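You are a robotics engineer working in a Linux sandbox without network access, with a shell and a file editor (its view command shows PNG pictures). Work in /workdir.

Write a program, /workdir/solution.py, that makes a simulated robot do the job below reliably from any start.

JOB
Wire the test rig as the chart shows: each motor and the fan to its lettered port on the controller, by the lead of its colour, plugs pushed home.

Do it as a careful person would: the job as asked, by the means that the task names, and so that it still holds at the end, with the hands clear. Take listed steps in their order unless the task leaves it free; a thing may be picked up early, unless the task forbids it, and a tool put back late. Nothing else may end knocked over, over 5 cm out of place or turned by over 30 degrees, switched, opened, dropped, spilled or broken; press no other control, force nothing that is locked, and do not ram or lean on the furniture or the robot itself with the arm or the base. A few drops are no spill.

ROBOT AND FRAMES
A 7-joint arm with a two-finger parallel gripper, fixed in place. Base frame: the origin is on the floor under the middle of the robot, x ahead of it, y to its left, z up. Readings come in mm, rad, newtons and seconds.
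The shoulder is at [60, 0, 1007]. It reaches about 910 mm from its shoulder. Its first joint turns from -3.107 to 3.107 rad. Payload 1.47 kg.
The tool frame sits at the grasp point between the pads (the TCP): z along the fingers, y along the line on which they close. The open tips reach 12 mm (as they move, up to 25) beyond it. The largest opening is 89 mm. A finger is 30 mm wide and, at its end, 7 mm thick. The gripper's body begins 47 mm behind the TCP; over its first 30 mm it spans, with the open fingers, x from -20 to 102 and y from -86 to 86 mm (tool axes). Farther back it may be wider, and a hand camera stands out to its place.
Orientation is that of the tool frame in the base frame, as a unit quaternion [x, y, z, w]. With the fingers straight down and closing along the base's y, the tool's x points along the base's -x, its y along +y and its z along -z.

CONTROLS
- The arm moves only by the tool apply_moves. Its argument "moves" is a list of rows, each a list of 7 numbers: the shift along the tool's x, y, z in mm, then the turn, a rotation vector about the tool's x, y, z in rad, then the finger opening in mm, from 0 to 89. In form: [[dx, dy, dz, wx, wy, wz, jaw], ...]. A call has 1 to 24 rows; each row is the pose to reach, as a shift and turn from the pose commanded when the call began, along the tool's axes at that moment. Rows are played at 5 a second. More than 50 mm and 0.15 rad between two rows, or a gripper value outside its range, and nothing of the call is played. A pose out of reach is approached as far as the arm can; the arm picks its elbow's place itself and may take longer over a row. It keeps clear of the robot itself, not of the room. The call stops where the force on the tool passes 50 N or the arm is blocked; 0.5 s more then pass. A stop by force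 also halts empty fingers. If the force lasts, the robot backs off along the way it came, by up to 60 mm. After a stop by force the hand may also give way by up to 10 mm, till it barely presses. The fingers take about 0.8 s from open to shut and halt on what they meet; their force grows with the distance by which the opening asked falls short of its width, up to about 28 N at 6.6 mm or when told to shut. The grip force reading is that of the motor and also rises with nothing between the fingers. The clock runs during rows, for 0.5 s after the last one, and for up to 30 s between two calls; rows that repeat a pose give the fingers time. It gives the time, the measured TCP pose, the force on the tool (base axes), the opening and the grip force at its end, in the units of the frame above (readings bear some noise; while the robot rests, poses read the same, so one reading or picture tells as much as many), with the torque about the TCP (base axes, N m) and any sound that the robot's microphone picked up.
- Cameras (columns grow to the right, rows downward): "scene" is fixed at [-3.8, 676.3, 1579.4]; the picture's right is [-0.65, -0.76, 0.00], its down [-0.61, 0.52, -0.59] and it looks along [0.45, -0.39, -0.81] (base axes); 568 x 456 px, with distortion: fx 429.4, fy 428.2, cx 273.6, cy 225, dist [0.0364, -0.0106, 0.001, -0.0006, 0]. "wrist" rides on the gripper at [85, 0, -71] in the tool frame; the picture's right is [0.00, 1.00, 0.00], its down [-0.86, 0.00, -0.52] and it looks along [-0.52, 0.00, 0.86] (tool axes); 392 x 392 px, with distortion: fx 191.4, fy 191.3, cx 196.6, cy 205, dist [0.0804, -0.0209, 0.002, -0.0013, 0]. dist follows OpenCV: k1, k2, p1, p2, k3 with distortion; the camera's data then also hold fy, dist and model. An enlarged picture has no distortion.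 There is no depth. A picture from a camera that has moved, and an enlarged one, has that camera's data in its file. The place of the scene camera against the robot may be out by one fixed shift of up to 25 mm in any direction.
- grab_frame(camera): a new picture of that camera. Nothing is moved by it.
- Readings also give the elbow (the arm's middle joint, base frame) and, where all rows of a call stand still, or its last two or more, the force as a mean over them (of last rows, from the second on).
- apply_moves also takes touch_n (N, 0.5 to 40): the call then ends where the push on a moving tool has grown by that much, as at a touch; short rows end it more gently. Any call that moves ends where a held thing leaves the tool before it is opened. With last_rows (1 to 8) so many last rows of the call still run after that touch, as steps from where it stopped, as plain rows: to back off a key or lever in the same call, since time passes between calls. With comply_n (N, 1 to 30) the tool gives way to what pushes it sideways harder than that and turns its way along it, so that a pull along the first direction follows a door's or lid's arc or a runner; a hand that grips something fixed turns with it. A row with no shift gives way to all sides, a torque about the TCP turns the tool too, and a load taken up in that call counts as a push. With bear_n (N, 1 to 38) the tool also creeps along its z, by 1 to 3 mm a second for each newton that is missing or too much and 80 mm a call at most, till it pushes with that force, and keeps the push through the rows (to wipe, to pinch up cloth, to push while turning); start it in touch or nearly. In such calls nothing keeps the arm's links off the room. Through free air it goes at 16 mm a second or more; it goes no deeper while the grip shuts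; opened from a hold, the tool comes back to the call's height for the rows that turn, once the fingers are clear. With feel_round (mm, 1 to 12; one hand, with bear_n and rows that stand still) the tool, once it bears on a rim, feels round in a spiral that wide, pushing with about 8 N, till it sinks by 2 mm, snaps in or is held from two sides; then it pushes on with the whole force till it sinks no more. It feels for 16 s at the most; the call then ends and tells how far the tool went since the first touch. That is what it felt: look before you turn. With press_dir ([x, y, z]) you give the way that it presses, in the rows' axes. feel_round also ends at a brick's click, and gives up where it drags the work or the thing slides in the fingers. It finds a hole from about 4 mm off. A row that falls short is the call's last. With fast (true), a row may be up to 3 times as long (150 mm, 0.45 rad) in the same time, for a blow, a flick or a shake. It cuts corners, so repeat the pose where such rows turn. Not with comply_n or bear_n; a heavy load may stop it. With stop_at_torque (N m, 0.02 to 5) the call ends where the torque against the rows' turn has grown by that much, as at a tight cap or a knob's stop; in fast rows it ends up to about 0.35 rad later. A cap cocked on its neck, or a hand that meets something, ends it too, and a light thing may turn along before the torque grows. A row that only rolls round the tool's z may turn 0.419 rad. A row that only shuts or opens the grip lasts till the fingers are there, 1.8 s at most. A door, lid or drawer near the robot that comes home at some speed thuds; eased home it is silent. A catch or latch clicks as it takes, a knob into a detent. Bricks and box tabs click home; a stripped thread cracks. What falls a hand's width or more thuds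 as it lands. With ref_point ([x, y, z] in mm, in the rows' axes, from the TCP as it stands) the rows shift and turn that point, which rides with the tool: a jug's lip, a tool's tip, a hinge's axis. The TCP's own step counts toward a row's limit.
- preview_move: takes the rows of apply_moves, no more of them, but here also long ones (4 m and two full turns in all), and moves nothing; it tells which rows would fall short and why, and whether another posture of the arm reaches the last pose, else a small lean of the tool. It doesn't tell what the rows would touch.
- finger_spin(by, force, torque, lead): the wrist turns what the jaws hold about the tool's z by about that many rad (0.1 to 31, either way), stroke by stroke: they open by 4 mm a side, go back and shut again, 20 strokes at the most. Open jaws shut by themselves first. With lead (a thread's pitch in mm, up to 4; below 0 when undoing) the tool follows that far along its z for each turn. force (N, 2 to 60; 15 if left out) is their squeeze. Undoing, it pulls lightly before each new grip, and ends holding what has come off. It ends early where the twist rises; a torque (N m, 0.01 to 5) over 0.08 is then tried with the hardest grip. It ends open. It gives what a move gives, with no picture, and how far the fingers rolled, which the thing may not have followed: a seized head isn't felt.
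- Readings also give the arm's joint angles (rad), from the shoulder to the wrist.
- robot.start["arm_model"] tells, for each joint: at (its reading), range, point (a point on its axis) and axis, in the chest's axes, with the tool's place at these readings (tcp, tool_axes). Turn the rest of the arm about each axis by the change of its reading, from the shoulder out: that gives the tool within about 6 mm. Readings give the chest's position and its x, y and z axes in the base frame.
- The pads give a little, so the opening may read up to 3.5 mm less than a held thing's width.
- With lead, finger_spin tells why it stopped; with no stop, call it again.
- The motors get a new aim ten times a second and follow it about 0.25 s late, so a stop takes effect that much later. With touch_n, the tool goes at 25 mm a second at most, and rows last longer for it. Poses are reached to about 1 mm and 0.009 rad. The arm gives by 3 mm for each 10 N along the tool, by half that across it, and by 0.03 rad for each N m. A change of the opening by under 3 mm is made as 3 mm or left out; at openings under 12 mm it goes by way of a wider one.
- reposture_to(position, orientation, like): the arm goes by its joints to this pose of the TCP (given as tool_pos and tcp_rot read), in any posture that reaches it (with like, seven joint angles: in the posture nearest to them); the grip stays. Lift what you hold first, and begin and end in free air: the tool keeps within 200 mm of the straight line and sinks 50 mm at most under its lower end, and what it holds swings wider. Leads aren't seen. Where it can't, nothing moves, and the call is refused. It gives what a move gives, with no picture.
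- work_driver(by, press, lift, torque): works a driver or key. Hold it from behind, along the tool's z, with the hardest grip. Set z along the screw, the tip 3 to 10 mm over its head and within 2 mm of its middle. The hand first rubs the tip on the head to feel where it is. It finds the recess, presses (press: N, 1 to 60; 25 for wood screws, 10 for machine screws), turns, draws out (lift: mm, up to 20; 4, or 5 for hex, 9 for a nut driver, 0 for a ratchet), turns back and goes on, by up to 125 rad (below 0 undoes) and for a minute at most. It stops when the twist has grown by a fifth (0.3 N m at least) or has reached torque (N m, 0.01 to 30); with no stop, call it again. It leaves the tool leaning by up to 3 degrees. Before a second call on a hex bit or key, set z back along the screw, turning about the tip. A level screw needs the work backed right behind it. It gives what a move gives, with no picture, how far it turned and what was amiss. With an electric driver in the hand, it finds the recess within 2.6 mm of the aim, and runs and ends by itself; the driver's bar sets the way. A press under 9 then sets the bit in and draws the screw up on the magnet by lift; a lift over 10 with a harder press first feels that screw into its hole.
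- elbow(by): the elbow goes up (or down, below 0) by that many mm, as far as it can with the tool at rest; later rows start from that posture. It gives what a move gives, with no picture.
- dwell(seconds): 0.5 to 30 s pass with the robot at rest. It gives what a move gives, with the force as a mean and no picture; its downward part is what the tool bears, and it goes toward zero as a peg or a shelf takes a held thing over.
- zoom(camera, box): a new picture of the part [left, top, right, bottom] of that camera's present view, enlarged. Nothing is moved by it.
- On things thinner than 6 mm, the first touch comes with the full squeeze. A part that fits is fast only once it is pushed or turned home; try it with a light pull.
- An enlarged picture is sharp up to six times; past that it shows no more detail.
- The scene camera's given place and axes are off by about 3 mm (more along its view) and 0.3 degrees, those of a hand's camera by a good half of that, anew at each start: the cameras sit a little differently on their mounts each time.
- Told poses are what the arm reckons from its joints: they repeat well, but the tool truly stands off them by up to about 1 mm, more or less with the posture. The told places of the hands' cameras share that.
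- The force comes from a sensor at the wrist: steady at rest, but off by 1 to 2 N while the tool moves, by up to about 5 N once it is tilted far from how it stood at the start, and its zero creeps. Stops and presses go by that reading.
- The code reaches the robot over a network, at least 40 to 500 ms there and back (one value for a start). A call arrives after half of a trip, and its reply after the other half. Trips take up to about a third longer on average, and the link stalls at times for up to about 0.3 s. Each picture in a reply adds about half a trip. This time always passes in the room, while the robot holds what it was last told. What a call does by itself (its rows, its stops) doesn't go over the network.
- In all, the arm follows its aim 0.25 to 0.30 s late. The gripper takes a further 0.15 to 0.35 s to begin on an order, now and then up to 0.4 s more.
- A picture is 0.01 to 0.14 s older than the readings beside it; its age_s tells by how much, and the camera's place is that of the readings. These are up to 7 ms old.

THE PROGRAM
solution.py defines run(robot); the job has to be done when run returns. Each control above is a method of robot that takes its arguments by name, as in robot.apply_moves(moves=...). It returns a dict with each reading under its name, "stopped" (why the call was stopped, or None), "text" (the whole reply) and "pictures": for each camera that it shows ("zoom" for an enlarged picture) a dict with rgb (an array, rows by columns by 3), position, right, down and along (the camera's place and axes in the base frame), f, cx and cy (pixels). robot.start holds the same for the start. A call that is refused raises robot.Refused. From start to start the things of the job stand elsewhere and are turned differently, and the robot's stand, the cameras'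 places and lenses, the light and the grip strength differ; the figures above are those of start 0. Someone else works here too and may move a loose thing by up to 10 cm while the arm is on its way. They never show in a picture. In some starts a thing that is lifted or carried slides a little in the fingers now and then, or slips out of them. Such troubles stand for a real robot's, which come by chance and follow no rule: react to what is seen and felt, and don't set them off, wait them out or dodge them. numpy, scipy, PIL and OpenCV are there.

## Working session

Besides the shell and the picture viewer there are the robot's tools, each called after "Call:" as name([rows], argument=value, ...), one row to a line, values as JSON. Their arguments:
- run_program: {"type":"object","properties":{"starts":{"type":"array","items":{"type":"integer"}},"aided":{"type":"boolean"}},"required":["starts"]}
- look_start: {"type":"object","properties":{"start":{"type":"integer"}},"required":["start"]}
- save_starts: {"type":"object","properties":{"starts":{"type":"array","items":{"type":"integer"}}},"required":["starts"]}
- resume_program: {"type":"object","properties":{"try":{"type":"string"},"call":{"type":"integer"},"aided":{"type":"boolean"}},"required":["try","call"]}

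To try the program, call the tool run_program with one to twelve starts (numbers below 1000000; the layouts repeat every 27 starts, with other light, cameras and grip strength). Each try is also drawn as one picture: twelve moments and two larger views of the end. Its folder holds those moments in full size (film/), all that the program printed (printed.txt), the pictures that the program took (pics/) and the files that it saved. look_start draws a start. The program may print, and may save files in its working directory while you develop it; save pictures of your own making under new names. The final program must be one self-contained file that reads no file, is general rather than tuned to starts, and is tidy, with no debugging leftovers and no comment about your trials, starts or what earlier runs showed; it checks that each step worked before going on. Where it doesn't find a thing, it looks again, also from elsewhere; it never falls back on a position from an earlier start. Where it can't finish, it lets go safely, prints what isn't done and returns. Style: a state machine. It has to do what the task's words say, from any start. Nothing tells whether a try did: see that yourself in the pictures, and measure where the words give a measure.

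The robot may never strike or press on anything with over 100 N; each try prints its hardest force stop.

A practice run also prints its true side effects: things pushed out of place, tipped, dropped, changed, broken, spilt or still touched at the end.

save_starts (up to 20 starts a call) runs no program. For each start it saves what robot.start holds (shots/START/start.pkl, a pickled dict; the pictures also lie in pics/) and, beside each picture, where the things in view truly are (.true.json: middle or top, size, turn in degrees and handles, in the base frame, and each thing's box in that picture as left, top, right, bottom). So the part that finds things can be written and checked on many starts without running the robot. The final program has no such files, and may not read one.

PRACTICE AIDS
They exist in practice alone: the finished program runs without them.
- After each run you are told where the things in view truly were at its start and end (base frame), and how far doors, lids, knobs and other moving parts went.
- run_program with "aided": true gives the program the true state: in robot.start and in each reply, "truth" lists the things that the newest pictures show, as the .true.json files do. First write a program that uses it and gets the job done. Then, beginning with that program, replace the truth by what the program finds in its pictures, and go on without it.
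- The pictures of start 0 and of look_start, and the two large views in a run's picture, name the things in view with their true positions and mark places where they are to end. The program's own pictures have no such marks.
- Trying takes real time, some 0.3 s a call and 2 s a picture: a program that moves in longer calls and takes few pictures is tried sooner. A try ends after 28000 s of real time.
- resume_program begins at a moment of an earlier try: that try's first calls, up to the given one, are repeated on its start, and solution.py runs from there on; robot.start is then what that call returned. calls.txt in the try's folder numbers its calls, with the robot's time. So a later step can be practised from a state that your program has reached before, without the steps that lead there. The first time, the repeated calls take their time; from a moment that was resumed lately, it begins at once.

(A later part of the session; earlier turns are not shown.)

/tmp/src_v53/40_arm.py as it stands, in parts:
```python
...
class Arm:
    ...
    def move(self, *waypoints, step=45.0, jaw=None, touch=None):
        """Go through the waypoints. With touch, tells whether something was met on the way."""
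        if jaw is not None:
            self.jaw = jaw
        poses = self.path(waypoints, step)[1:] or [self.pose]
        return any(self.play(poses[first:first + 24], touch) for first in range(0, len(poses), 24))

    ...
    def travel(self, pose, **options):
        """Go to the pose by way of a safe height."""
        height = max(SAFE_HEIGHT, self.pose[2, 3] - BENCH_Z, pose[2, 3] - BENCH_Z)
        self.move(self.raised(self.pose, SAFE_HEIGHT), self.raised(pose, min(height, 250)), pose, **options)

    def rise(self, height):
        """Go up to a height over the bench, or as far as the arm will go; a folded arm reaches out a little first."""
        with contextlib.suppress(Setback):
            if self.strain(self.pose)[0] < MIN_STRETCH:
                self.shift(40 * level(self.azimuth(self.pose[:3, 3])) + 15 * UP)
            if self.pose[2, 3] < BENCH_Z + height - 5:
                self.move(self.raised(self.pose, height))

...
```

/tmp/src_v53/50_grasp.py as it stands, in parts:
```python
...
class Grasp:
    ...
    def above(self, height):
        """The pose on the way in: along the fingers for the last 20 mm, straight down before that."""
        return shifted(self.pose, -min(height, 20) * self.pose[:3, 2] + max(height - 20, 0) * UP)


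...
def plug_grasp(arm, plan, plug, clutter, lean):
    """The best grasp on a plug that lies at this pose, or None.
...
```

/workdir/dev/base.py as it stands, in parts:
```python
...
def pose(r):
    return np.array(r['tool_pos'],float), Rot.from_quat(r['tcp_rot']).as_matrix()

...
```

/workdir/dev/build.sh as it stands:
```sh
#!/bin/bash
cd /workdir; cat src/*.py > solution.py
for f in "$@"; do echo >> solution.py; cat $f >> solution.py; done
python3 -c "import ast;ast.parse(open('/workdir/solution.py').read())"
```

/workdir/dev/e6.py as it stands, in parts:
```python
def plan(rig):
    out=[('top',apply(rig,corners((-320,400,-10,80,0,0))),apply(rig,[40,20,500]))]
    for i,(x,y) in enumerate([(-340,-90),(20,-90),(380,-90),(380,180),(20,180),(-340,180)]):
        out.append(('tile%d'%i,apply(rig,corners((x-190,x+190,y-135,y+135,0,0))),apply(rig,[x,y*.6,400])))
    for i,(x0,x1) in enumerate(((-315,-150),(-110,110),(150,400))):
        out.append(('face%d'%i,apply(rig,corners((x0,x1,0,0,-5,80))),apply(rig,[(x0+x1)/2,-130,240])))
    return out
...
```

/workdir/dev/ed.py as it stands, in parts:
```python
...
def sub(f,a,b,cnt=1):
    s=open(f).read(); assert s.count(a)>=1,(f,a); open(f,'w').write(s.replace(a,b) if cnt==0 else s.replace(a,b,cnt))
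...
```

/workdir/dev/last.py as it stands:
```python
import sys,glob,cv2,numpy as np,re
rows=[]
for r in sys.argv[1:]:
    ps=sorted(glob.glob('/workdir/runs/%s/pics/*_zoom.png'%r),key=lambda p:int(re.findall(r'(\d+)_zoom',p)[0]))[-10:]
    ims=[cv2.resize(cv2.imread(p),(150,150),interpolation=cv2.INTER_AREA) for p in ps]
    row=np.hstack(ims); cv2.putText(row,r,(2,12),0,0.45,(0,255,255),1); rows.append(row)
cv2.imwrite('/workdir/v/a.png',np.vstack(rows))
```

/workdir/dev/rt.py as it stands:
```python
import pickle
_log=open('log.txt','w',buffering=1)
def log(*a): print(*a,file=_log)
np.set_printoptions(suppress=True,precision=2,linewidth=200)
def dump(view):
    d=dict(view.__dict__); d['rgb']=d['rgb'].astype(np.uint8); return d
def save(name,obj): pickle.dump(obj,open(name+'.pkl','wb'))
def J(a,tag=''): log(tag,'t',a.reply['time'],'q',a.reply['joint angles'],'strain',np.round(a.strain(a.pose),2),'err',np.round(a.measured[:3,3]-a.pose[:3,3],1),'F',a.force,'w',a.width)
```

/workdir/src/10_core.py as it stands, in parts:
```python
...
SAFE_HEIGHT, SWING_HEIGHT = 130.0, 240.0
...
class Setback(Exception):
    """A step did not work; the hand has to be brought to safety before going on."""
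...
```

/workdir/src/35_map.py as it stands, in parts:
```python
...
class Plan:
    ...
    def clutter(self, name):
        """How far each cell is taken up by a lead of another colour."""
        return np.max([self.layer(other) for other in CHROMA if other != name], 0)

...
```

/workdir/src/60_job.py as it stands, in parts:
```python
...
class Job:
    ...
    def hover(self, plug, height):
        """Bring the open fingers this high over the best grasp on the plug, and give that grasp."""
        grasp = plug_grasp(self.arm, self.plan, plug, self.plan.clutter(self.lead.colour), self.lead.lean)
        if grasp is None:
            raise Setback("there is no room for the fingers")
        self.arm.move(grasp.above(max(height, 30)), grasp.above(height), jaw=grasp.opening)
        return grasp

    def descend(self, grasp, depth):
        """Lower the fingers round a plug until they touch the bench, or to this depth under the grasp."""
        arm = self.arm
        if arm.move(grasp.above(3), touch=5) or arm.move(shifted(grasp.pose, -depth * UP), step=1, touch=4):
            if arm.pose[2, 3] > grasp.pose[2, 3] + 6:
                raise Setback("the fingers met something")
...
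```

```bash
cd /workdir; python3 dev/plans.py 056_start455+:10,17,18,19,21,22; ls runs/056_start455 runs/056_start455/film; sed -n 305,520p src/60_job.py
```

```text
runs/056_start455:
calls.txt
film
film.png
fit000.pkl
fit001.pkl
fit002.pkl
fit003.pkl
fit004.pkl
fit005.pkl
fit006.pkl
fit007.pkl
fit008.pkl
fit009.pkl
fit010.pkl
fit011.pkl
fit012.pkl
fit013.pkl
fit014.pkl
fit015.pkl
fit016.pkl
fit017.pkl
fit018.pkl
fit019.pkl
fit020.pkl
fit021.pkl
fit022.pkl
fit023.pkl
fit024.pkl
fit025.pkl
fit026.pkl
fit027.pkl
fit028.pkl
fit029.pkl
fit030.pkl
fit031.pkl
fit032.pkl
fit033.pkl
fit034.pkl
fit035.pkl
fit036.pkl
fit037.pkl
fit038.pkl
fit039.pkl
fit040.pkl
fit041.pkl
fit042.pkl
fit043.pkl
fit044.pkl
fit045.pkl
fit046.pkl
fit047.pkl
fit048.pkl
fit049.pkl
fit050.pkl
fit051.pkl
fit052.pkl
fit053.pkl
fit054.pkl
fit055.pkl
fit056.pkl
fit057.pkl
fit058.pkl
fit059.pkl
fit060.pkl
fit061.pkl
fit062.pkl
fit063.pkl
fit064.pkl
fit065.pkl
fit066.pkl
fit067.pkl
fit068.pkl
fit069.pkl
fit070.pkl
fit071.pkl
fit072.pkl
fit073.pkl
fit074.pkl
fit075.pkl
fit076.pkl
fit077.pkl
fit078.pkl
fit079.pkl
fit080.pkl
fit081.pkl
fit082.pkl
joints.txt
log.txt
pics
plan00.jpg
plan01.jpg
plan02.jpg
plan03.jpg
plan04.jpg
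plan05.jpg
plan06.jpg
plan07.jpg
plan08.jpg
plan09.jpg
plan10.jpg
plan11.jpg
plan12.jpg
plan13.jpg
plan14.jpg
plan15.jpg
plan16.jpg
plan17.jpg
plan18.jpg
plan19.jpg
plan20.jpg
plan21.jpg
plan22.jpg
plan23.jpg
plan24.jpg
plan25.jpg
plan26.jpg
plan27.jpg
plan28.jpg
plan29.jpg
plan30.jpg
plan31.jpg
plan32.jpg
plan33.jpg
plan34.jpg
plan35.jpg
printed.txt
solution.py

runs/056_start455/film:
00_0s.png
01_32s.png
02_83s.png
03_130s.png
04_207s.png
05_295s.png
06_461s.png
07_632s.png
08_784s.png
09_923s.png
10_1139s.png
11_1282s.png

    def pay_out(self):
        """Lay the lead along the front of the rig, its tail turned so that the slack falls away from the devices."""
        arm, side = self.arm, 1 if self.socket is self.lead.sockets[0] else -1
        end = apply(self.rig, [self.local(self.socket.place)[0] - 20 * side, FRONT_LANE - 20, SAFE_HEIGHT])
        heading = heading_and_lean(arm.pose[:3, :3])[0]
        turned = wrap(self.heading(np.pi / 2 + 0.6 * side) - bearing(tool_rotation(heading) @ self.held[:3, 0]))
        points = np.linspace(arm.pose[:3, 3], end, 5)[1:] + np.outer((20, 30, 20, 0), UP)
        arm.move(*map(arm.stance, points, heading + turned * np.array([0.3, 0.6, 1, 1])), step=25)
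        return self.insert

    def insert(self):
        """Line the plug up with its socket and push it home, aiming a little higher or lower after a miss."""
        go = self.arm.travel
        for aim in (0.5, 2.5, -1.5):
            if not self.insertable():
                break
            go(shifted(self.entry(40), 30 * UP))
            go = self.arm.move
            self.sight_held()
            if self.insertable() and self.push(aim):
                return self.release
        return self.put_down

    def release(self):
        """Let go of the plug in its socket, and see that it is home."""
        arm = self.arm
        arm.move(arm.measured)
        arm.move(jaw=26.0)
        self.held = None
        arm.shift(70 * UP)
        return self.confirm(self.socket)

    def put_down(self):
        """Set the held plug on a clear spot close by, to take it again in a better grip."""
        pose = self.resting_place()
        if on_side(self.held):
            self.lead.misses.append(apply(pose, self.held[:3, 3]))
        self.arm.travel(shifted(pose, 18 * UP))
        self.set_down(pose)
        return self.choose

    def straighten(self):
        """Take out a kink that keeps the plug on its side: flex the lead under a light pull on the seated end."""
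        arm, start = self.arm, self.arm.pose
        for side in (-1, 1) if self.socket is self.lead.sockets[0] else (1, -1):
            poses, way = self.flexing(side)
            if all(arm.reaches(shifted(pose, 42 * way), 10) for pose in poses):
                for pose in poses:
                    arm.move(pose, step=25)
                    arm.shift(42 * way, step=2, touch=4)
                    arm.move(pose)
                arm.move(start, step=25)
                break
        return self.put_down

    def unplug(self):
        """Draw a plug out again, to seat it anew or to fetch a far end that cannot be gripped."""
        arm, lead = self.arm, self.lead
        socket = self.socket = min((socket for socket in lead.sockets if socket.filled), key=lambda socket: socket.home)
        self.go_home()
        plug = self.sight_seated(socket)
        if plug is None:
            socket.filled = socket.home = False
            return self.choose
        grasp = Grasp(pinch_pose(plug[:3, 3], self.heading(np.pi / 2), 0.1, 0, 26, 7.5, plug[2, 3] - 7), 26.0, True, 0)
        arm.move(grasp.above(70), grasp.above(17), jaw=grasp.opening)
        if arm.move(grasp.pose, touch=5):
            raise Setback("the fingers met something")
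        self.plan.fresh[:] = False
        self.close_on(plug)
        errand = self.hoist if socket.home else self.insert
        socket.filled = socket.home = False
        ends = [other.place for other in lead.sockets if other.filled] + [other[:3, 3] for other in lead.plugs]
        self.anchor = ends[0] if ends else None
        popped = arm.popped
        arm.shift(-18 * self.rig[:3, 1], step=3)
        arm.popped = popped
        arm.shift(30 * UP - 22 * self.rig[:3, 1])
        self.sight_held()
        return errand

    def rake(self):
        """Draw the cable toward the open bench with shut fingers, until a plug can be gripped."""
        arm, plan = self.arm, self.plan
        rows, columns = np.nonzero(ndimage.binary_erosion(plan.cable(self.lead.colour))[::3, ::3])
        points = np.column_stack([plan.xs[3 * columns], plan.ys[3 * rows], np.zeros(len(rows))])
        ends = np.array([self.local(plug[:3, 3]) for plug in self.lead.plugs] or [(0, 0, 0)])
        behind = np.linalg.norm(points[:, None] - ends, axis=-1).min(1)
        plan.fresh[:] = False
        for point in points[np.argsort(abs(behind - 55) + 1000 * (behind < 40))][:150]:
            stroke = np.clip((BACK_LANE - 15 if point[1] > 35 else FRONT_LANE) - point[1], -110, 110)
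            way = self.rig[:3, 1] * np.sign(stroke)
            for pitch, turned in itertools.product(np.radians((0, 10, 20, 30, 40)), (0, np.pi / 2, -np.pi / 2)):
                pose = pinch_pose(apply(self.rig, point), self.heading(np.pi / 2 + turned), pitch, 0, 0, 0, BENCH_Z)
                tips = apply(pose, corners((-16, 16, -7, 7, TIP, TIP)))
                offset = apply(self.rig, point) - tips.mean(0)
                pose = shifted(pose, offset * (1, 1, 0) - way * (8 + np.ptp(tips @ way) / 2))
                stages = [shifted(pose, 60 * UP), pose, shifted(pose, way * (abs(stroke) + 8))]
                if abs(stroke) > 25 and all(arm.reaches(stage) and clearance(plan, stage, hand_points(0.0)) > 3
                                            for stage in stages):
                    self.go_home()
                    arm.travel(stages[0], jaw=0.0)
                    arm.move(shifted(pose, 15 * UP))
                    arm.move(shifted(pose, -3 * UP), touch=4)
                    arm.shift(2 * UP)
                    arm.shift(stages[2][:3, 3] - pose[:3, 3], touch=12)
                    arm.shift(30 * UP - 5 * way)
                    self.lead.misses.clear()
                    return self.choose
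        self.lead.misses.clear()
        raise Setback("the lead cannot be reached")

    def check(self):
        """Look at every seated plug once more: at the end, and when one was heard to come out."""
        self.go_home()
        for socket in self.plan.sockets:
            self.lead = next(lead for lead in self.leads if lead.colour == socket.colour)
            if socket.filled and self.confirm(socket) == self.unplug:
                return self.unplug
        self.arm.popped = False
        return self.choose if self.waiting else self.finish

    def recover(self):
        """Bring the hand to safety after a setback; a plug that is still held is put down."""
        arm = self.arm
        if self.held is not None and arm.width > 8:
            if abs(self.local(arm.pose[:3, 3])[1] + 25) < 25 and 45 < arm.pose[2, 3] - BENCH_Z < 80:
                arm.shift(-25 * self.rig[:3, 1], step=4)
            return self.put_down
        return self.let_go

    def let_go(self):
        """Lower what the fingers may still hold, open them, and go up."""
        arm = self.arm
        with contextlib.suppress(Setback):
            if self.held is not None and arm.width > 8:
                arm.shift(UP * (BENCH_Z + 28 - arm.pose[2, 3]), touch=4)
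        self.held = None
        with contextlib.suppress(Setback):
            arm.move(jaw=max(26.0, arm.jaw))
            arm.shift(-15 * arm.pose[:3, 2])
        arm.rise(SAFE_HEIGHT)
        if self.setbacks > MAX_SETBACKS:
            return self.finish
        if self.plan is None:
            return self.find_rig
        self.plan.fresh[:] = False
        return self.choose

    def finish(self):
        """Take the hand away and tell what is not done."""
        self.arm.rise(SWING_HEIGHT)
        undone = [f"the {lead.colour} lead" for lead in self.leads if not all(socket.home for socket in lead.sockets)]
        undone += ["putting the chart back"] * self.astray
        if undone or not self.leads:
            print("Not done:", ", ".join(undone) or "the rig was not found")

    # ------------------------------------------------------------ planning

    def rank(self, lead):
        """Stubborn leads last, a begun one first, then those in front, then those whose loop covers least."""
        left, right = (self.local(socket.place)[0] for socket in lead.sockets)
        others = [self.local(plug[:3, 3]) for other in self.leads if other is not lead and other.empty
                  for plug in other.plugs]
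        covered = sum(left - 35 < x < right + 35 and y < 0 for x, y, _ in others)
        depth = max((self.local(plug[:3, 3])[1] for plug in lead.plugs), default=0)
        return lead.rounds // 8, len(lead.empty), depth > 0, covered * (depth <= 0), lead.length

    def least_lean(self, socket):
        """The least pitch of the fingers, in degrees, at which the arm reaches a plug in the socket."""
        centre = socket.place - 12 * self.rig[:3, 1]
        for lean in (4, 8, 12):
            pose = pinch_pose(centre, self.heading(np.pi / 2), np.radians(lean), 0, 26, 7.5, centre[2] - 6)
            if self.arm.reaches(pose, 20):
                return lean
        return 16

    def grasp_on(self, plug):
        """The best grasp on a plug of the lead in work; it counts as worse for each miss there."""
        grasp = plug_grasp(self.arm, self.plan, plug, self.plan.clutter(self.lead.colour), self.lead.lean)
        misses = sum(np.linalg.norm(miss - plug[:3, 3]) < 20 for miss in self.lead.misses)
        if grasp is None or misses > 2:
            return None
        grasp.cost += 4 * misses
        return grasp

    def spots(self, anchor, side, space, near=None):
        """Places in front of the rig for a plug whose lead comes from the anchor, as (cost, pose), the best first.

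        They have this much space round them, and lie near the given point or leave the lead a little slack."""
        places = np.array(list(itertools.product(range(-440, 431, 10), range(-130, -69, 10), [6])))
        span = side * (places[:, 0] - self.local(anchor)[0])
        slack = self.lead.length - span
        if near is None:
            costs = np.maximum((slack - 110) / 60, (110 - slack) / 8)
        else:
            costs = abs(places[:, 0] - self.local(near)[0]) / 60 + np.maximum(50 - slack, 0) / 8
            costs += np.maximum(100 - span, 0) / 8
            costs[abs(span) > self.lead.length - 25] = np.inf
        room = self.plan.sample(self.plan.room(self.lead.colour), places)
        costs += abs(places[:, 1] - FRONT_LANE) / 20 + np.maximum(space - room, 0) * 9 / space
        heading = self.heading(0 if side > 0 else np.pi)
        spots = [(costs[index], make_pose(turn(UP * heading), apply(self.rig, places[index])))
                 for index in np.argsort(costs) if costs[index] < np.inf]
        return [(cost, spot) for cost, spot in spots
                if self.arm.reaches(make_pose(tool_rotation(heading, 0.12), spot[:3, 3] + 22 * UP), 15)]

    def landing(self, spot, height):
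        """Tool pose at which the far plug hangs this high over the spot, turned so that it will fall flat."""
        arm, options = self.arm, []
        for heading in np.radians(np.arange(0, 360, 10)):
            pose = arm.pose
            for _ in range(3):
                reach, facing = hanging(pose[:3, :3] @ self.held[:3, :3], self.lead.length)
                pose = arm.stance(apply(spot, [14, 0, height]) - reach - pose[:3, :3] @ self.held[:3, 3], heading)
```

View /workdir/v/a.png

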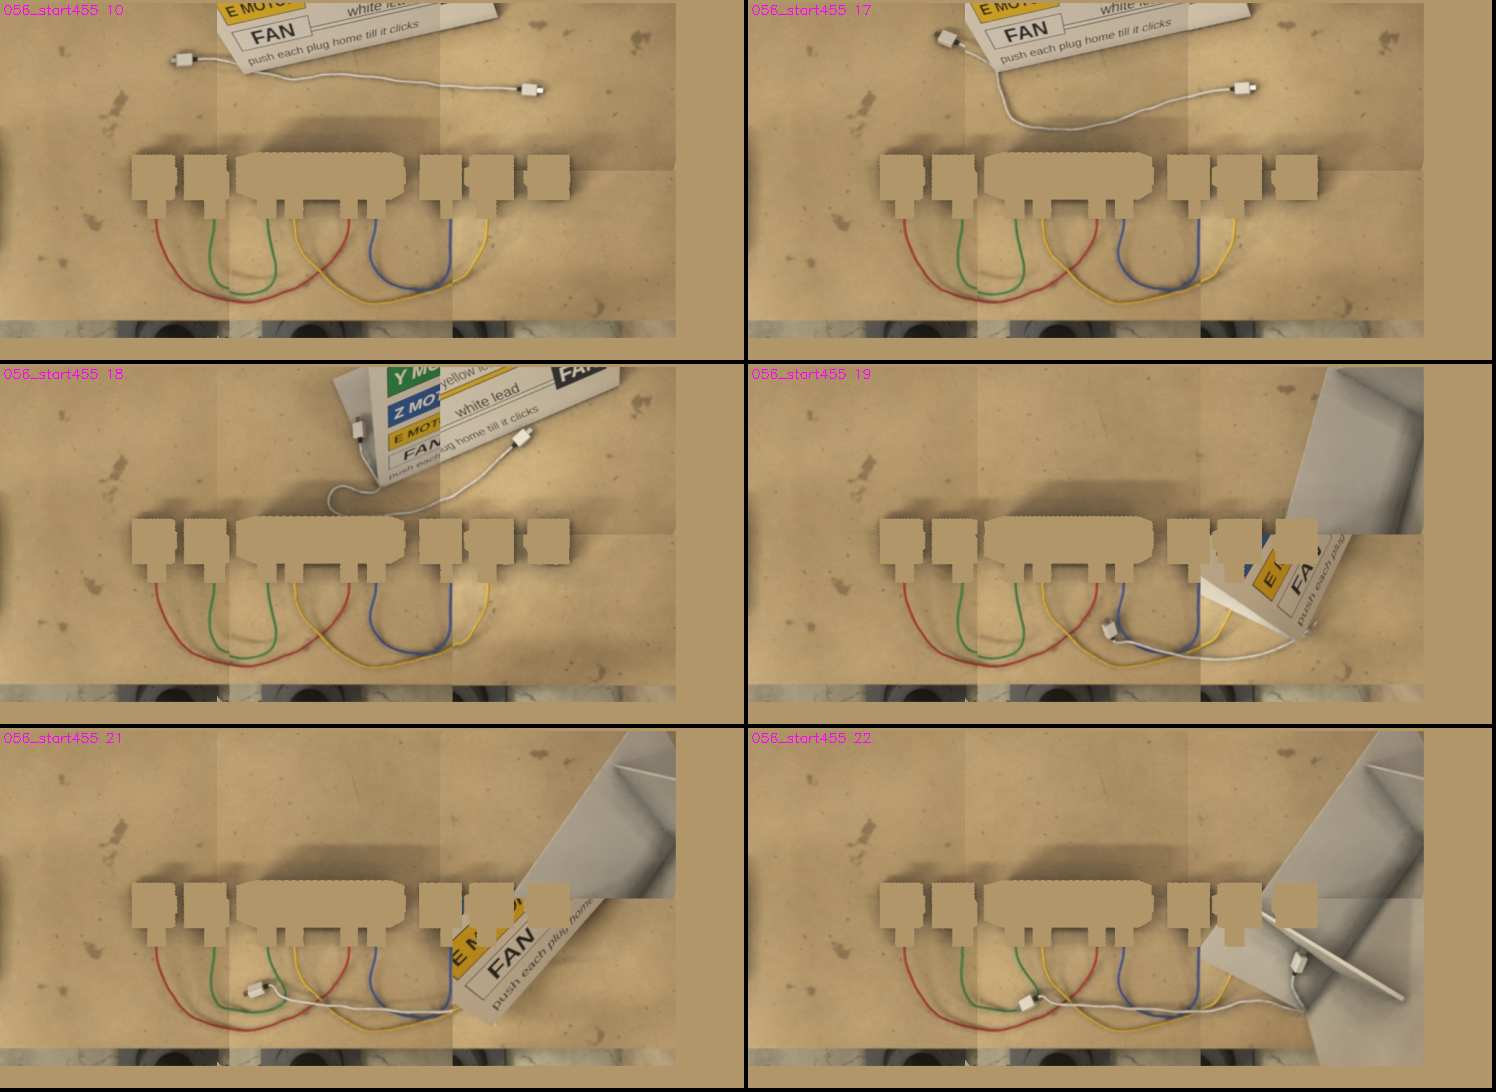

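```bash
cd /workdir; cat src/40_arm.py; awk '$0 ~ / (68[0-9]|69[0-9]|70[0-2])\.[0-9]/' runs/056_start455/calls.txt | cut -c1-200 | head -30
```

```text
# ---------------------------------------------------------------- the arm

def tool_rotation(heading, pitch=0.0, roll=0.0):
    """Fingers down with the camera toward the heading, then tipped forward and rolled."""
    ahead = level(heading)
    upright = np.column_stack([ahead, np.cross(-UP, ahead), -UP])
    return turn(ahead * roll) @ upright @ turn([0, pitch, 0])


def leaning_rotation(heading, lean):
    """Fingers down with the camera toward the heading, then tipped along a level vector."""
    return turn(np.cross(-UP, lean)) @ tool_rotation(heading)


def heading_and_lean(rotation):
    axis = np.cross(-UP, rotation[:, 2])
    angle = np.arctan2(np.linalg.norm(axis), -rotation[2, 2])
    swing = unit(axis) * angle
    return bearing(turn(-swing) @ rotation[:, 0]), np.cross(swing, -UP)


def finger_boxes(opening):
    """The fingers and their links in tool axes."""
    half = opening / 2
    tip = TIP - 12.5 * ramp(opening, 30, 89) ** 2
    boxes = []
    for inner, outer, length, top, bottom in ((0, 7, 16, -14, 0), (5, 14, 8, -20, -7.5), (0, 18, 14, -46, -38)):
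        for side in (-1, 1):
            span = sorted((side * (half + inner), side * (half + outer)))
            boxes.append((-length, length, *span, top, tip + bottom))
    return boxes


class Arm:
    """The robot's controls, with the commanded tool pose kept in step."""

    def __init__(self, robot):
        self.robot = robot
        self.shoulder = np.add(robot.start["chest position"], robot.start["arm_model"]["point"][1])
        self.popped = False
        self.note(robot.start)
        self.pose = self.measured
        self.jaw = WIDE_OPEN
        self.lens = View(robot.start["pictures"]["wrist"])
        self.mounts = [inverse(self.measured) @ self.lens.pose]
        self.lens_error = np.zeros(3)

    def note(self, reply):
        self.reply = reply
        self.measured = make_pose(Rotation.from_quat(reply["tcp_rot"]).as_matrix(), reply["tool_pos"])
        self.force = np.array(reply["ft_force"], float)
        self.width = reply["gripper_width"]
        self.popped |= "pop" in reply["text"]
        return reply

    @property
    def mount(self):
        """Pose of the wrist camera in tool axes, as a mean over all readings."""
        mean = np.mean(self.mounts, 0)
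        return make_pose(Rotation.from_matrix(mean[:3, :3]).as_matrix(), mean[:3, 3] - self.lens_error)

    def azimuth(self, point):
        return bearing(point - self.shoulder)

    def strain(self, pose):
        """Shoulder-to-wrist distance at a tool pose, and the turn of the last joint."""
        along = pose[:3, 2]
        back = self.shoulder - (pose[:3, 3] - WRIST_LENGTH * along)
        across = back - (back @ along) * along
        stretch = np.hypot(back @ along, np.linalg.norm(across) - WRIST_OFFSET)
        return stretch, np.arctan2(across @ pose[:3, 1], -across @ pose[:3, 0])

    def excess(self, pose, spare=0.0):
        """How far a pose is out of reach."""
        stretch, twist = self.strain(pose)
        return max(0, MIN_STRETCH + spare - stretch, stretch - MAX_STRETCH + spare, 200 * (abs(twist) - MAX_TWIST))

    def reaches(self, pose, spare=0.0):
        return self.excess(pose, spare) == 0

    def stance(self, position, heading):
        """The most upright pose that reaches the position, or else the one that comes nearest."""
        outward = level(self.azimuth(position))
        poses = (make_pose(leaning_rotation(heading, outward * np.radians(lean)), position)
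                 for lean in sorted(range(-30, 73, 3), key=abs))
        return min(poses, key=lambda pose: self.excess(pose, 15))

    def path(self, waypoints, step, split=1):
        """Poses through the waypoints, split to a row; the hand never turns through the last joint's stop."""
        poses = [self.pose]
        for end in waypoints:
            states = []
            for pose in (poses[-1], end):
                heading, lean = heading_and_lean(pose[:3, :3])
                azimuth = self.azimuth(pose[:3, 3])
                states.append(np.r_[pose[:3, 3], lean, azimuth + wrap(heading - azimuth)])
            change = states[1] - states[0]
            if np.linalg.norm(rotvec(poses[-1][:3, :3].T @ end[:3, :3])) < 0.3:
                change[6] = wrap(change[6])
            rows = max(np.linalg.norm(change[:3]) / step, (np.linalg.norm(change[3:6]) + abs(change[6])) / 0.12)
            for state in np.linspace(states[0], states[0] + change, int(np.ceil(rows * split - 1e-6)) + 1)[1:]:
                poses.append(make_pose(leaning_rotation(state[6], state[3:6]), state[:3]))
        return poses

    def play(self, poses, touch=None):
        """Play the poses as the rows of one call; tells whether the touch came."""
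        steps = [inverse(self.pose) @ pose for pose in poses]
        rows = [[*map(float, step[:3, 3]), *map(float, rotvec(step[:3, :3])), float(self.jaw)] for step in steps]
        reply = self.note(self.robot.apply_moves(moves=rows, **({} if touch is None else {"touch_n": touch})))
        if not reply["stopped"] and "out of reach" not in reply["text"]:
            self.pose = poses[-1]
            return False
        self.pose = self.measured
        if touch is None or "as much as was asked" not in reply["text"]:
            raise Setback(reply["stopped"] or "a pose was out of reach")
        return True

    def move(self, *waypoints, step=45.0, jaw=None, touch=None):
        """Go through the waypoints. With touch, tells whether something was met on the way."""
        if jaw is not None:
            self.jaw = jaw
        poses = self.path(waypoints, step)[1:] or [self.pose]
        return any(self.play(poses[first:first + 24], touch) for first in range(0, len(poses), 24))

    def glide(self, *waypoints):
        """Go through the waypoints so smoothly that a hanging lead does not swing."""
        poses = self.path(waypoints, 45.0, 50)
        times = np.arange(1, 25) / 24
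        shares = times - np.sin(2 * np.pi * times) / (2 * np.pi)
        legs = int(np.ceil(len(poses) / 600))
        for leg in range(legs):
            self.play([poses[round((leg + share) / legs * (len(poses) - 1))] for share in shares])

    def shift(self, vector, **options):
        return self.move(shifted(self.pose, vector), **options)

    def raised(self, pose, height):
        """The pose lifted to a height over the bench, leaning more where it has to."""
        lifted = shifted(pose, UP * max(0, BENCH_Z + height - pose[2, 3]))
        return lifted if self.reaches(lifted) else self.stance(lifted[:3, 3], heading_and_lean(pose[:3, :3])[0])

    def travel(self, pose, **options):
        """Go to the pose by way of a safe height."""
        height = max(SAFE_HEIGHT, self.pose[2, 3] - BENCH_Z, pose[2, 3] - BENCH_Z)
        self.move(self.raised(self.pose, SAFE_HEIGHT), self.raised(pose, min(height, 250)), pose, **options)

    def rise(self, height):
        """Go up to a height over the bench, or as far as the arm will go; a folded arm reaches out a little first."""
        with contextlib.suppress(Setback):
            if self.strain(self.pose)[0] < MIN_STRETCH:
                self.shift(40 * level(self.azimuth(self.pose[:3, 3])) + 15 * UP)
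            if self.pose[2, 3] < BENCH_Z + height - 5:
                self.move(self.raised(self.pose, height))

    def swing(self, pose):
        """Take the empty hand to a high pose by the joints, which brings them back from near their stops."""
        self.rise(SWING_HEIGHT)
        if self.pose[2, 3] < BENCH_Z + SAFE_HEIGHT:
            raise Setback("the hand is too low to swing")
        like = [self.azimuth(pose[:3, 3]), 0.0, 0.0, 1.8, 0.0, 1.3, float(self.strain(pose)[1])]
        try:
            self.note(self.robot.reposture_to(
                position=pose[:3, 3].tolist(), like=like,
                orientation=Rotation.from_matrix(pose[:3, :3]).as_quat().tolist()))
        except self.robot.Refused:
            self.travel(pose)
        self.pose = self.measured
        if self.reply["stopped"]:
            raise Setback(self.reply["stopped"])

    def feel_in(self, direction):
        """Press along the direction, feeling round for a hole."""
        self.note(self.robot.apply_moves(moves=[[0.0] * 6 + [self.jaw]] * 4, bear_n=18, feel_round=4,
                                         press_dir=(direction @ self.pose[:3, :3]).tolist()))
        self.pose = self.measured

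    def picture(self, reply, name):
        view = View(reply["pictures"][name])
        self.mounts.append(inverse(self.measured) @ view.pose)
        view.pose = shifted(view.pose, -self.measured[:3, :3] @ self.lens_error)
        self.pose = view.pose @ inverse(self.mount)
        padded = [np.add(box, (-3, 3, -2, 3, 0, 3)) for box in finger_boxes(self.width)]
        view.hidden = view.outline_boxes(self.pose, padded + [(-30, 36, -70, 70, -80, -38)])
        return view

    def glance(self):
        """The wrist camera's whole picture."""
        return self.picture(self.robot.grab_frame(camera="wrist"), "wrist")

    def look(self, points):
        """An enlarged wrist picture that shows all the points."""
        self.lens.pose = self.pose @ self.mount
        size = np.array(self.lens.shape[::-1])
        pixels = self.lens.project(points)
        span = int(np.clip(np.ptp(pixels, axis=0).max() / 2, size.min() / 12 + 1, size.min() / 2))
        middle = (pixels.min(0) + pixels.max(0)) / 2
        column, row = np.clip(middle, span, size - span).astype(int).tolist()
        box = [column - span, row - span, column + span, row + span]
        return self.picture(self.robot.zoom(camera="wrist", box=box), "zoom")

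    def viewpoint(self, points, eye):
        """The easiest tool pose that shows the points, past the fingers, from near the eye."""
        mount = self.mount
        azimuth = self.azimuth(eye)
        now = wrap(heading_and_lean(self.pose[:3, :3])[0] - self.azimuth(self.pose[:3, 3]))
        stances = np.radians(list(itertools.product(range(-150, 151, 15), range(-16, 41, 4), range(-12, 13, 12))))
        effort = abs(stances - (now, 0, 0)) @ (0.1, 0.3, 1.0) + abs(stances[:, 0]) * 0.05
        rotations = [tool_rotation(azimuth + turned, *tilts) for turned, *tilts in stances[np.argsort(effort)]]
        for pull, rise in ((0, 0), (0, 40), (40, 0), (-40, 0), (40, 40), (80, 0), (-40, 60), (80, 60), (130, 0),
                           (130, 60), (-80, 100), (190, 0), (190, 60), (260, 30)):
            origin = eye - pull * level(azimuth) + rise * UP
            for rotation in rotations:
                right, down, along = ((points - origin) @ rotation @ mount[:3, :3]).T
                pose = make_pose(rotation, origin - rotation @ mount[:3, 3])
                if (np.all((down > -1.02 * along) & (down < 0.12 * along) & (abs(right) < 0.98 * along))
                        and pose[2, 3] > BENCH_Z + SAFE_HEIGHT and self.reaches(pose, 20)):
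                    return pose
        raise Setback("no place to look from")
454 680.7 s reposture_to
455 680.8 s zoom
456 684.3 s reposture_to
457 689.1 s apply_moves
458 689.1 s zoom
459 695.0 s apply_moves
460 697.4 s apply_moves
461 697.5 s zoom
462 699.1 s apply_moves
463 700.0 s apply_moves
464 701.2 s apply_moves
465 702.5 s apply_moves
```

```bash
cd /workdir; cat src/10_core.py | sed -n 1,75p; python3 dev/last.py 056_start374
```

```text
"""Wire the test rig: each motor and the fan to its lettered port, by the lead of its colour.

Lengths are in mm, angles in rad, forces in N. A pose is a 4x4 matrix.
Rig axes: x to the right as seen from the front, y into the rig, z up; the origin is on the
bench under the middle of the controller's front.
Plug axes: x toward the nose, y across the wide side, z up; the origin is the body's middle.
"""
import contextlib
import functools
import itertools
from dataclasses import dataclass, field

import cv2
import numpy as np
from scipy import linalg, ndimage, optimize, stats
from scipy.spatial.transform import Rotation

# Log chroma (red/green, blue/green) of each colour against that of the bench.
CHROMA = {"red": (0.84, 0.21), "green": (-0.9, -0.22), "blue": (-0.55, 0.76),
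          "yellow": (0.06, -0.88), "white": (-0.11, 0.25)}
LEAD_LENGTH = {"red": 513, "green": 358, "blue": 358, "yellow": 513, "white": 563}

BENCH_Z = 740.0
SOCKET_HEIGHT = 40.0
PORT_XS = (-80.0, -40.0, 0.0, 40.0, 80.0)
DEVICE_XS = (-275.0, -190.0, 190.0, 275.0, 365.0)
CONTROLLER = (-108, 108, 0, 70, 0, 73)
GAP_X = 135.0
CHART_WIDTH = 420.0
BENCH = (-560, 640, -200, 380)
UP = np.array([0.0, 0.0, 1.0])

TIP = 24.5
WIDE_OPEN = 89.0
SAFE_HEIGHT, SWING_HEIGHT = 130.0, 240.0
FRONT_LANE, BACK_LANE = -100.0, 135.0
WRIST_LENGTH, WRIST_OFFSET = 247.0, 76.0
MIN_STRETCH, MAX_STRETCH, MAX_TWIST = 152.0, 642.0, 2.9


class Setback(Exception):
    """A step did not work; the hand has to be brought to safety before going on."""


# The ways in which a fit can fail on a picture that does not show what it should.
MISFITS = (ArithmeticError, LookupError, ValueError, cv2.error)


# ---------------------------------------------------------------- geometry

def make_pose(rotation=np.eye(3), position=(0, 0, 0)):
    pose = np.eye(4)
    pose[:3, :3], pose[:3, 3] = rotation, position
    return pose


def turn(vector):
    return Rotation.from_rotvec(vector).as_matrix()


def rotvec(rotation):
    return Rotation.from_matrix(rotation).as_rotvec()


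def inverse(pose):
    return make_pose(pose[:3, :3].T, -pose[:3, :3].T @ pose[:3, 3])


def apply(pose, points):
    return np.asarray(points, float) @ pose[:3, :3].T + pose[:3, 3]


def shifted(pose, shift):
    return make_pose(pose[:3, :3], pose[:3, 3] + shift)
```

View /workdir/v/a.png

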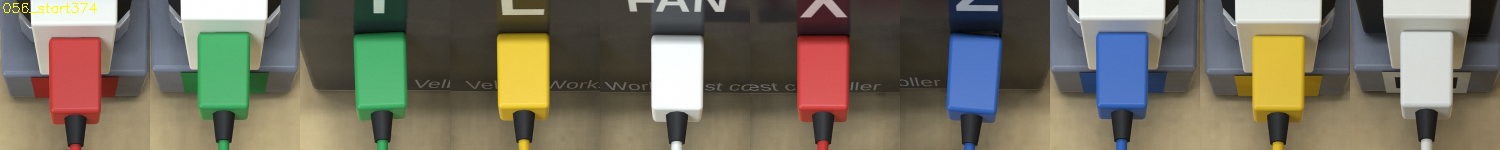

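```bash
cd /workdir; grep -E 'seat' runs/056_start374/log.txt | tail -14 | cut -c1-110; cat runs/056_start374/printed.txt | tail -5; cat /tmp/snag.py; cat dev/t_chart.py
```

```text
   fit084 seat 0.90 (-39.8 -11.8 40.3 h90 u-0 r-0) moved [ 2.8 -0.2  0.7] intool [92.9  0.7 96.2] pitch 22.2 r
   fit090 seat 0.87 (275.0 -12.0 39.9 h90 u-0 r-0) moved [2.2 0.2 0.3] intool [92.7  0.1 97.3] pitch 22.1 roll
   fit105 seat 0.90 (0.1 -11.9 40.2 h90 u-0 r0) moved [ 2.6 -0.   0.6] intool [93.2  1.4 95.7] pitch 21.8 roll
   fit111 seat 0.90 (365.0 -12.2 40.0 h90 u-0 r-0) moved [ 2.4 -0.   0.6] intool [91.9  1.8 96. ] pitch 22.0 r
   fit112 seat 1.00 (-274.8 -11.5 40.2 h90 u-0 r-0) moved [ 2.9 -0.1  0.6] intool [91.7  0.9 95.9] pitch 22.2 
   fit113 seat 0.92 (-190.0 -11.8 40.1 h90 u-0 r-0) moved [2.6 0.1 0.4] intool [93.1  0.3 96.1] pitch 22.0 rol
   fit114 seat 0.76 (-79.8 -12.4 39.9 h93 u-0 r0) moved [ 2.1 -0.3  0.4] intool [92.9  2.7 96.3] pitch 22.0 ro
   fit115 seat 0.90 (-40.0 -11.9 40.3 h90 u-0 r-0) moved [ 2.7 -0.   0.6] intool [92.8  0.2 96.3] pitch 22.0 r
   fit116 seat 0.90 (-0.1 -12.1 40.2 h90 u-0 r0) moved [2.5 0.1 0.6] intool [92.3  1.5 96.2] pitch 22.1 roll -
   fit117 seat 0.90 (39.5 -11.8 40.2 h90 u-0 r-0) moved [2.6 0.4 0.6] intool [92.2  0.2 96.4] pitch 22.1 roll 
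   fit118 seat 0.81 (78.7 -13.2 39.7 h86 u-0 r-0) moved [1.5 1.3 0.1] intool [92.2  0.4 95.3] pitch 21.9 roll 
   fit119 seat 0.92 (190.1 -11.5 40.1 h90 u-0 r-0) moved [ 3.1 -0.1  0.7] intool [93.3 -0.2 97.2] pitch 22.1 r
   fit120 seat 0.92 (275.3 -11.5 40.1 h90 u-0 r-0) moved [ 2.7 -0.1  0.6] intool [92.3  2.  96.3] pitch 22.2 r
   fit121 seat 0.90 (364.9 -11.9 40.1 h90 u-0 r-0) moved [2.6 0.1 0.7] intool [93.   1.3 95. ] pitch 22.0 roll
Setback in pick: the plug does not show between the fingers
_rr=Job.survey
def survey(self):
    r=_rr(self)
    for l in self.leads:
        if l.colour in('red','blue'): l.rounds=MAX_ROUNDS
    return r
Job.survey=survey
_h=Job.hoist
def hoist(self):
    if self.lead.colour=='white': log('FREE',self.lead.drags,self.astray); return None
    return _h(self)
Job.hoist=hoist
_mv=Arm.play
def play(self,poses,touch=None):
    r=_mv(self,poses,touch)
    if touch==35: log('   tug',r,_fmt(self.measured),self.force)
    return r
Arm.play=play
import sys; _a=sys.argv[1:]; sys.argv=sys.argv[:1]
exec(open('/workdir/dev/lib.py').read())
RIG=rig_pose(428.5,307.5,np.radians(45))
def socks():
    s=[Socket(apply(RIG,[x,0,40]),x in(0,365),x in PORT_XS) for x in DEVICE_XS+PORT_XS]
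    for k in s: k.filled=not k.square
    return s
def LW(run,n):
    v=LV('/workdir/runs/%s/pics/%03d_zoom.png'%(run,n))
    mount=make_pose(np.column_stack([(0,1,0),unit((-.86,0,-.52)),unit((-.52,0,.86))]),(85,0,-71))
    padded=[np.add(b,(-3,3,-2,3,0,3)) for b in finger_boxes(0)]
    v.hidden=v.outline_boxes(v.pose@inverse(mount),padded+[(-30,36,-70,70,-80,-38)]); return v
def show(p,marks=()):
    c=p.colour; im=np.clip(np.exp(c[...,2:]+np.stack([c[...,1]-.35,0*c[...,0],c[...,0]+.17],-1)-c[...,:2].sum(-1,keepdims=True)/3)*150,0,255).astype(np.uint8)
    e=p.bulk&~ndimage.binary_erosion(p.bulk,iterations=2); im[e]=(255,0,255)
    for m in marks: cv2.circle(im,(int(m[0]-p.xs[0]),int(m[1]-p.ys[0])),4,(0,0,255),-1)
    return np.ascontiguousarray(im[::-1])
```

```bash
cd /workdir; grep -lE 'look .* pitch -?1[0-9][0-9]\.' runs/0[3-5]*/log.txt | wc -l; ls -d runs/0[3-5]* | wc -l; grep -E 'look .* pitch -?1[0-9][0-9]\.' runs/0[45]*/log.txt | cut -c1-60,100-170 | head -20
python3 - <<'E'
exec(open('/workdir/dev/ed.py').read())
sub(J,'''        """Bring the open fingers this high over the best grasp on the plug, and give that grasp."""
        grasp = plug_grasp(self.arm, self.plan, plug, self.plan.clutter(self.lead.colour), self.lead.lean)
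        if grasp is None:
            raise Setback("there is no room for the fingers")
        self.arm.move(grasp.above(max(height, 30)), grasp.above(height), jaw=grasp.opening)
''','''        """Bring the open fingers this high over the best grasp on the plug, and give that grasp.

        If the hand has to turn round for it, it does so high up, where its camera sweeps nothing aside."""
        arm = self.arm
        grasp = plug_grasp(arm, self.plan, plug, self.plan.clutter(self.lead.colour), self.lead.lean)
        if grasp is None:
            raise Setback("there is no room for the fingers")
        if grasp.pose[:3, 0] @ arm.pose[:3, 0] < 0.5:
            arm.rise(SWING_HEIGHT)
            arm.travel(grasp.above(90))
        arm.move(grasp.above(max(height, 30)), grasp.above(height), jaw=grasp.opening)
''')
E
grep -n "def hover" -A14 src/60_job.py; cat dev/trace.py | head -80
```

```text
31
140
runs/040_start84/log.txt:   fit037 look 0.83 (-150.6 99.0 5.ntool [  5.7  -0.9 110.5] pitch -175.1 roll 0.2
runs/040_start84/log.txt:   fit038 look 0.95 (-151.3 99.2 5.ntool [10.1  0.5 56.1] pitch 174.4 roll -0.5
runs/040_start84/log.txt:   fit039 look 0.98 (-151.2 99.3 5.intool [ 7.9 -0.2 20.4] pitch 174.4 roll -0.1
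runs/041_start131/log.txt:   fit006 look 0.80 (-369.5 -111.83] intool [ -4.3  12.2 115.2] pitch -165.7 roll -8.0
runs/041_start131/log.txt:   fit007 look 0.79 (-369.7 -111.98] intool [ 3.1  2.4 63.5] pitch -165.1 roll -9.3
runs/041_start131/log.txt:   fit008 look 0.81 (-370.2 -112.0] intool [ 7.6  0.8 29.5] pitch -163.9 roll -10.2
runs/041_start131/log.txt:   fit010 look 0.82 (-393.8 -78.0 2] intool [  7.9  -1.7 112.9] pitch -176.5 roll 0.9
runs/041_start131/log.txt:   fit011 look 0.93 (-394.3 -78.2 4] intool [ 7.5  0.2 57. ] pitch -176.0 roll 0.8
runs/041_start131/log.txt:   fit012 look 0.94 (-394.1 -78.4 5] intool [ 8.9  0.9 22.2] pitch -177.2 roll -0.3
runs/041_start88/log.txt:   fit029 look 0.91 (52.3 -119.5 9.ntool [ 8.9  7.3 59.1] pitch -174.0 roll -84.0
runs/041_start88/log.txt:   fit030 look 0.84 (52.9 -121.6 10intool [ 7.1 -2.4 24.2] pitch -176.9 roll -86.8
runs/041_start88/log.txt:   fit038 look 0.91 (-273.1 -143.7 ] intool [ 8.3 -3.6 58.3] pitch -173.9 roll -83.9
runs/041_start89/log.txt:   fit030 look 0.81 (-226.8 -32.5 5intool [-10.8   6.  114.7] pitch -162.1 roll -4.1
runs/041_start89/log.txt:   fit031 look 0.92 (-227.5 -31.7 4intool [ 8.1  1.5 58.4] pitch 174.5 roll -4.8
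runs/041_start89/log.txt:   fit032 look 0.91 (-227.2 -32.4 5ntool [ 8.8 -0.5 22.3] pitch 175.0 roll -5.0
runs/041_start89/log.txt:   fit041 look 0.94 (-147.9 102.0 5intool [10.3 -0.7 55.7] pitch -175.3 roll -0.4
runs/041_start89/log.txt:   fit042 look 0.94 (-148.5 101.7 4 intool [ 8.7  0.5 21.3] pitch -176.6 roll 0.1
runs/041_start91/log.txt:   fit093 look 0.73 (-322.5 -140.8 ] intool [  6.    1.9 109.1] pitch -174.8 roll 69.3
runs/041_start91/log.txt:   fit094 look 0.73 (-322.5 -140.7 ] intool [  3.5   0.8 108.8] pitch -174.7 roll 69.2
runs/041_start91/log.txt:   fit104 look 0.50 (349.9 -106.9 1.2] intool [  7.6  -1.  101.7] pitch 162.9 roll 25.8
705:    def hover(self, plug, height):
706-        """Bring the open fingers this high over the best grasp on the plug, and give that grasp.
707-
708-        If the hand has to turn round for it, it does so high up, where its camera sweeps nothing aside."""
709-        arm = self.arm
710-        grasp = plug_grasp(arm, self.plan, plug, self.plan.clutter(self.lead.colour), self.lead.lean)
711-        if grasp is None:
712-            raise Setback("there is no room for the fingers")
713-        if grasp.pose[:3, 0] @ arm.pose[:3, 0] < 0.5:
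714-            arm.rise(SWING_HEIGHT)
715-            arm.travel(grasp.above(90))
716-        arm.move(grasp.above(max(height, 30)), grasp.above(height), jaw=grasp.opening)
717-        return grasp
718-
719-    def descend(self, grasp, depth):
import traceback as _tb
_views=[]
_cur=['']
_jl=open('joints.txt','w',buffering=1)
JOB=[None]
def _fmt(p,job=None):
    q=inverse(JOB[0].rig)@p
    return '(%.1f %.1f %.1f h%.0f u%.0f r%.0f)'%(*q[:3,3],np.degrees(bearing(q[:3,0])),np.degrees(np.arcsin(np.clip(q[2,0],-1,1))),np.degrees(np.arctan2(q[2,1],q[2,2])))
def _pack(view):
    d=dump(view); d['rgb']=cv2.imencode('.png',d['rgb'])[1]; d['hidden']=None; return d
def _wrap(cls,name):
    def deco(f):
        old=getattr(cls,name)
        def new(self,*a,**k): return f(old,self,*a,**k)
        new.__name__=name; setattr(cls,name,new)
    return deco
_ms=[]
@_wrap(Outline,'fit_plug')
def _(old,self,*a):
    r=old(self,*a); _ms.append(r); return r
@_wrap(Outline,'find_plug')
def _(old,self,guesses,*a):
    _ms.clear(); res=old(self,guesses,*a); guess=guesses[0][0]
    pose,m=max(_ms,key=lambda r:r[1]+(r[0] is res)); n=len(_views); _views.append(0); j=JOB[0]
    save('fit%03d'%n,dict(mask=np.packbits(self.mask),view=_pack(self.view),guess=guess,parts=[(p.vertices,p.radius,p.colour) for p in self.parts],args=a,screens=self.screens,pose=pose,seen=m,tool=j.arm.pose))
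    r=inverse(j.arm.pose)@pose
    kind='seat' if len(self.parts)==1 else 'held' if self.screens else 'look'
    log('   fit%03d'%n,kind,'%.2f'%m,_fmt(pose),'moved',np.round((inverse(guess)@pose)[:3,3],1),'intool',np.round(r[:3,3],1),'pitch %.1f roll %.1f'%(np.degrees(np.arctan2(r[2,0],r[0,0])),np.degrees(np.arcsin(r[2,1]))))
    return res
@_wrap(Job,'sight_fingers')
def _(old,self):
    pose,m=old(self)
    log('   lens',(inverse(JOB[0].arm.pose)@pose)[:3,3],'%.2f'%m)
    return pose,m
_match=match_socket
def match_socket(view,rig,socket,search):
    spot,score=_match(view,rig,socket,search)
    if search[0]<10 and score<.8: log('   socket',apply(inverse(rig),spot),'%.2f'%score)
    return spot,score
@_wrap(Arm,'note')
def _(old,self,reply):
    if reply.get('stopped') and 'as was asked' not in reply['stopped'] and 'it sank' not in reply['stopped'] or 'heard' in reply['text'] and 'snap' not in reply['text'] or 'out of reach' in reply['text']:
        log('   !!',reply['time'],reply.get('stopped'),[l[:150] for l in reply['text'].split('\n') if 'heard' in l or 'out of reach' in l])
    old(self,reply)
    j=JOB[0]
    print(reply['time'],_cur[0],*reply['joint angles'],'|',*np.round(self.measured[:3,3]),'|',*np.round(self.strain(self.measured),2),'|',*reply['elbow'],'|',*reply['tcp_rot'],file=_jl)
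    if j and _push: _push.append((round(float(-self.force@j.rig[:3,1])),round(float((j.entry(0)-self.measured)[:3,3]@j.rig[:3,1]),1)))
    elif np.linalg.norm(self.force)>12: log('   FORCE',reply['time'],self.force)
    return reply
_push=[]; _felt=[]
@_wrap(Arm,'feel_in')
def _(old,self,d): _felt.append(0); return old(self,d)
@_wrap(Job,'push')
def _(old,self,offset):
    _push.append(0)
    t0=self.arm.reply['time']; _felt.clear()
    try: r=old(self,offset)
    finally: p=_push[2:]+['t%.0f'%(self.arm.reply['time']-t0)]; _push.clear()
    e=self.rig[:3,:3].T@(self.arm.measured-self.entry(0))[:3,3]
    log('   PUSH','HIT' if r else 'MISS','snap' in self.arm.reply['text'],self.lead.colour,'socket',np.round(self.local(self.socket.place),1),'aim',offset,'felt'*len(_felt),'err',np.round(e,1),'F',np.round(self.arm.force@self.rig[:3,:3]),p)
    return r
@_wrap(Job,'close_on')
def _(old,self,p):
    try: old(self,p)
    finally: log('   width',self.arm.width,'tool',_fmt(self.arm.pose))
@_wrap(Job,'__init__')
def _(old,self,robot): old(self,robot); JOB[0]=self
_plans=[]
def _state(old,self):
    _cur[0]=old.__name__
    log('%.0f'%self.arm.reply['time'],old.__name__.upper(),self.lead.colour if self.lead else '')
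    try: r=old(self)
    except Exception as e:
        log('   SETBACK',repr(e)[:200],'' if isinstance(e,Setback) else _tb.format_exc()); raise
    if old.__name__ in('choose','survey','push_back') and self.plan is not None:
        cv2.imwrite('plan%02d.jpg'%len(_plans),np.clip(np.exp(self.plan.colour[::-1,:,2:]+np.stack([self.plan.colour[::-1,:,1]-.35,0*self.plan.colour[::-1,:,0],self.plan.colour[::-1,:,0]+.17],-1)-(self.plan.colour[::-1,:,:2].sum(-1,keepdims=True))/3)*150,0,255).astype(np.uint8)); _plans.append(0)
    if old.__name__=='choose' and self.lead:
        g=self.grasp_on(self.plug) if r==self.pick else None
        log('   plan%02d'%(len(_plans)-1),self.lead.colour,[_fmt(p) for p in self.lead.plugs],*(['take',_fmt(self.plug),'cost %.1f'%g.cost,'firm' if g.firm else 'weak','to %d'%self.local(self.socket.place)[0],{'hoist':'RELAY','draw_clear':'SNAG','tug':'TUG'}.get(self.errand.__name__,'')] if g else []))
    if old.__name__=='lay': log('   spot',_fmt(self.lead.plugs[0]))
```

```bash
cd /workdir; awk 'length>120' src/*.py; dev/build.sh dev/rt.py dev/trace.py
```

```text
(no output)
```

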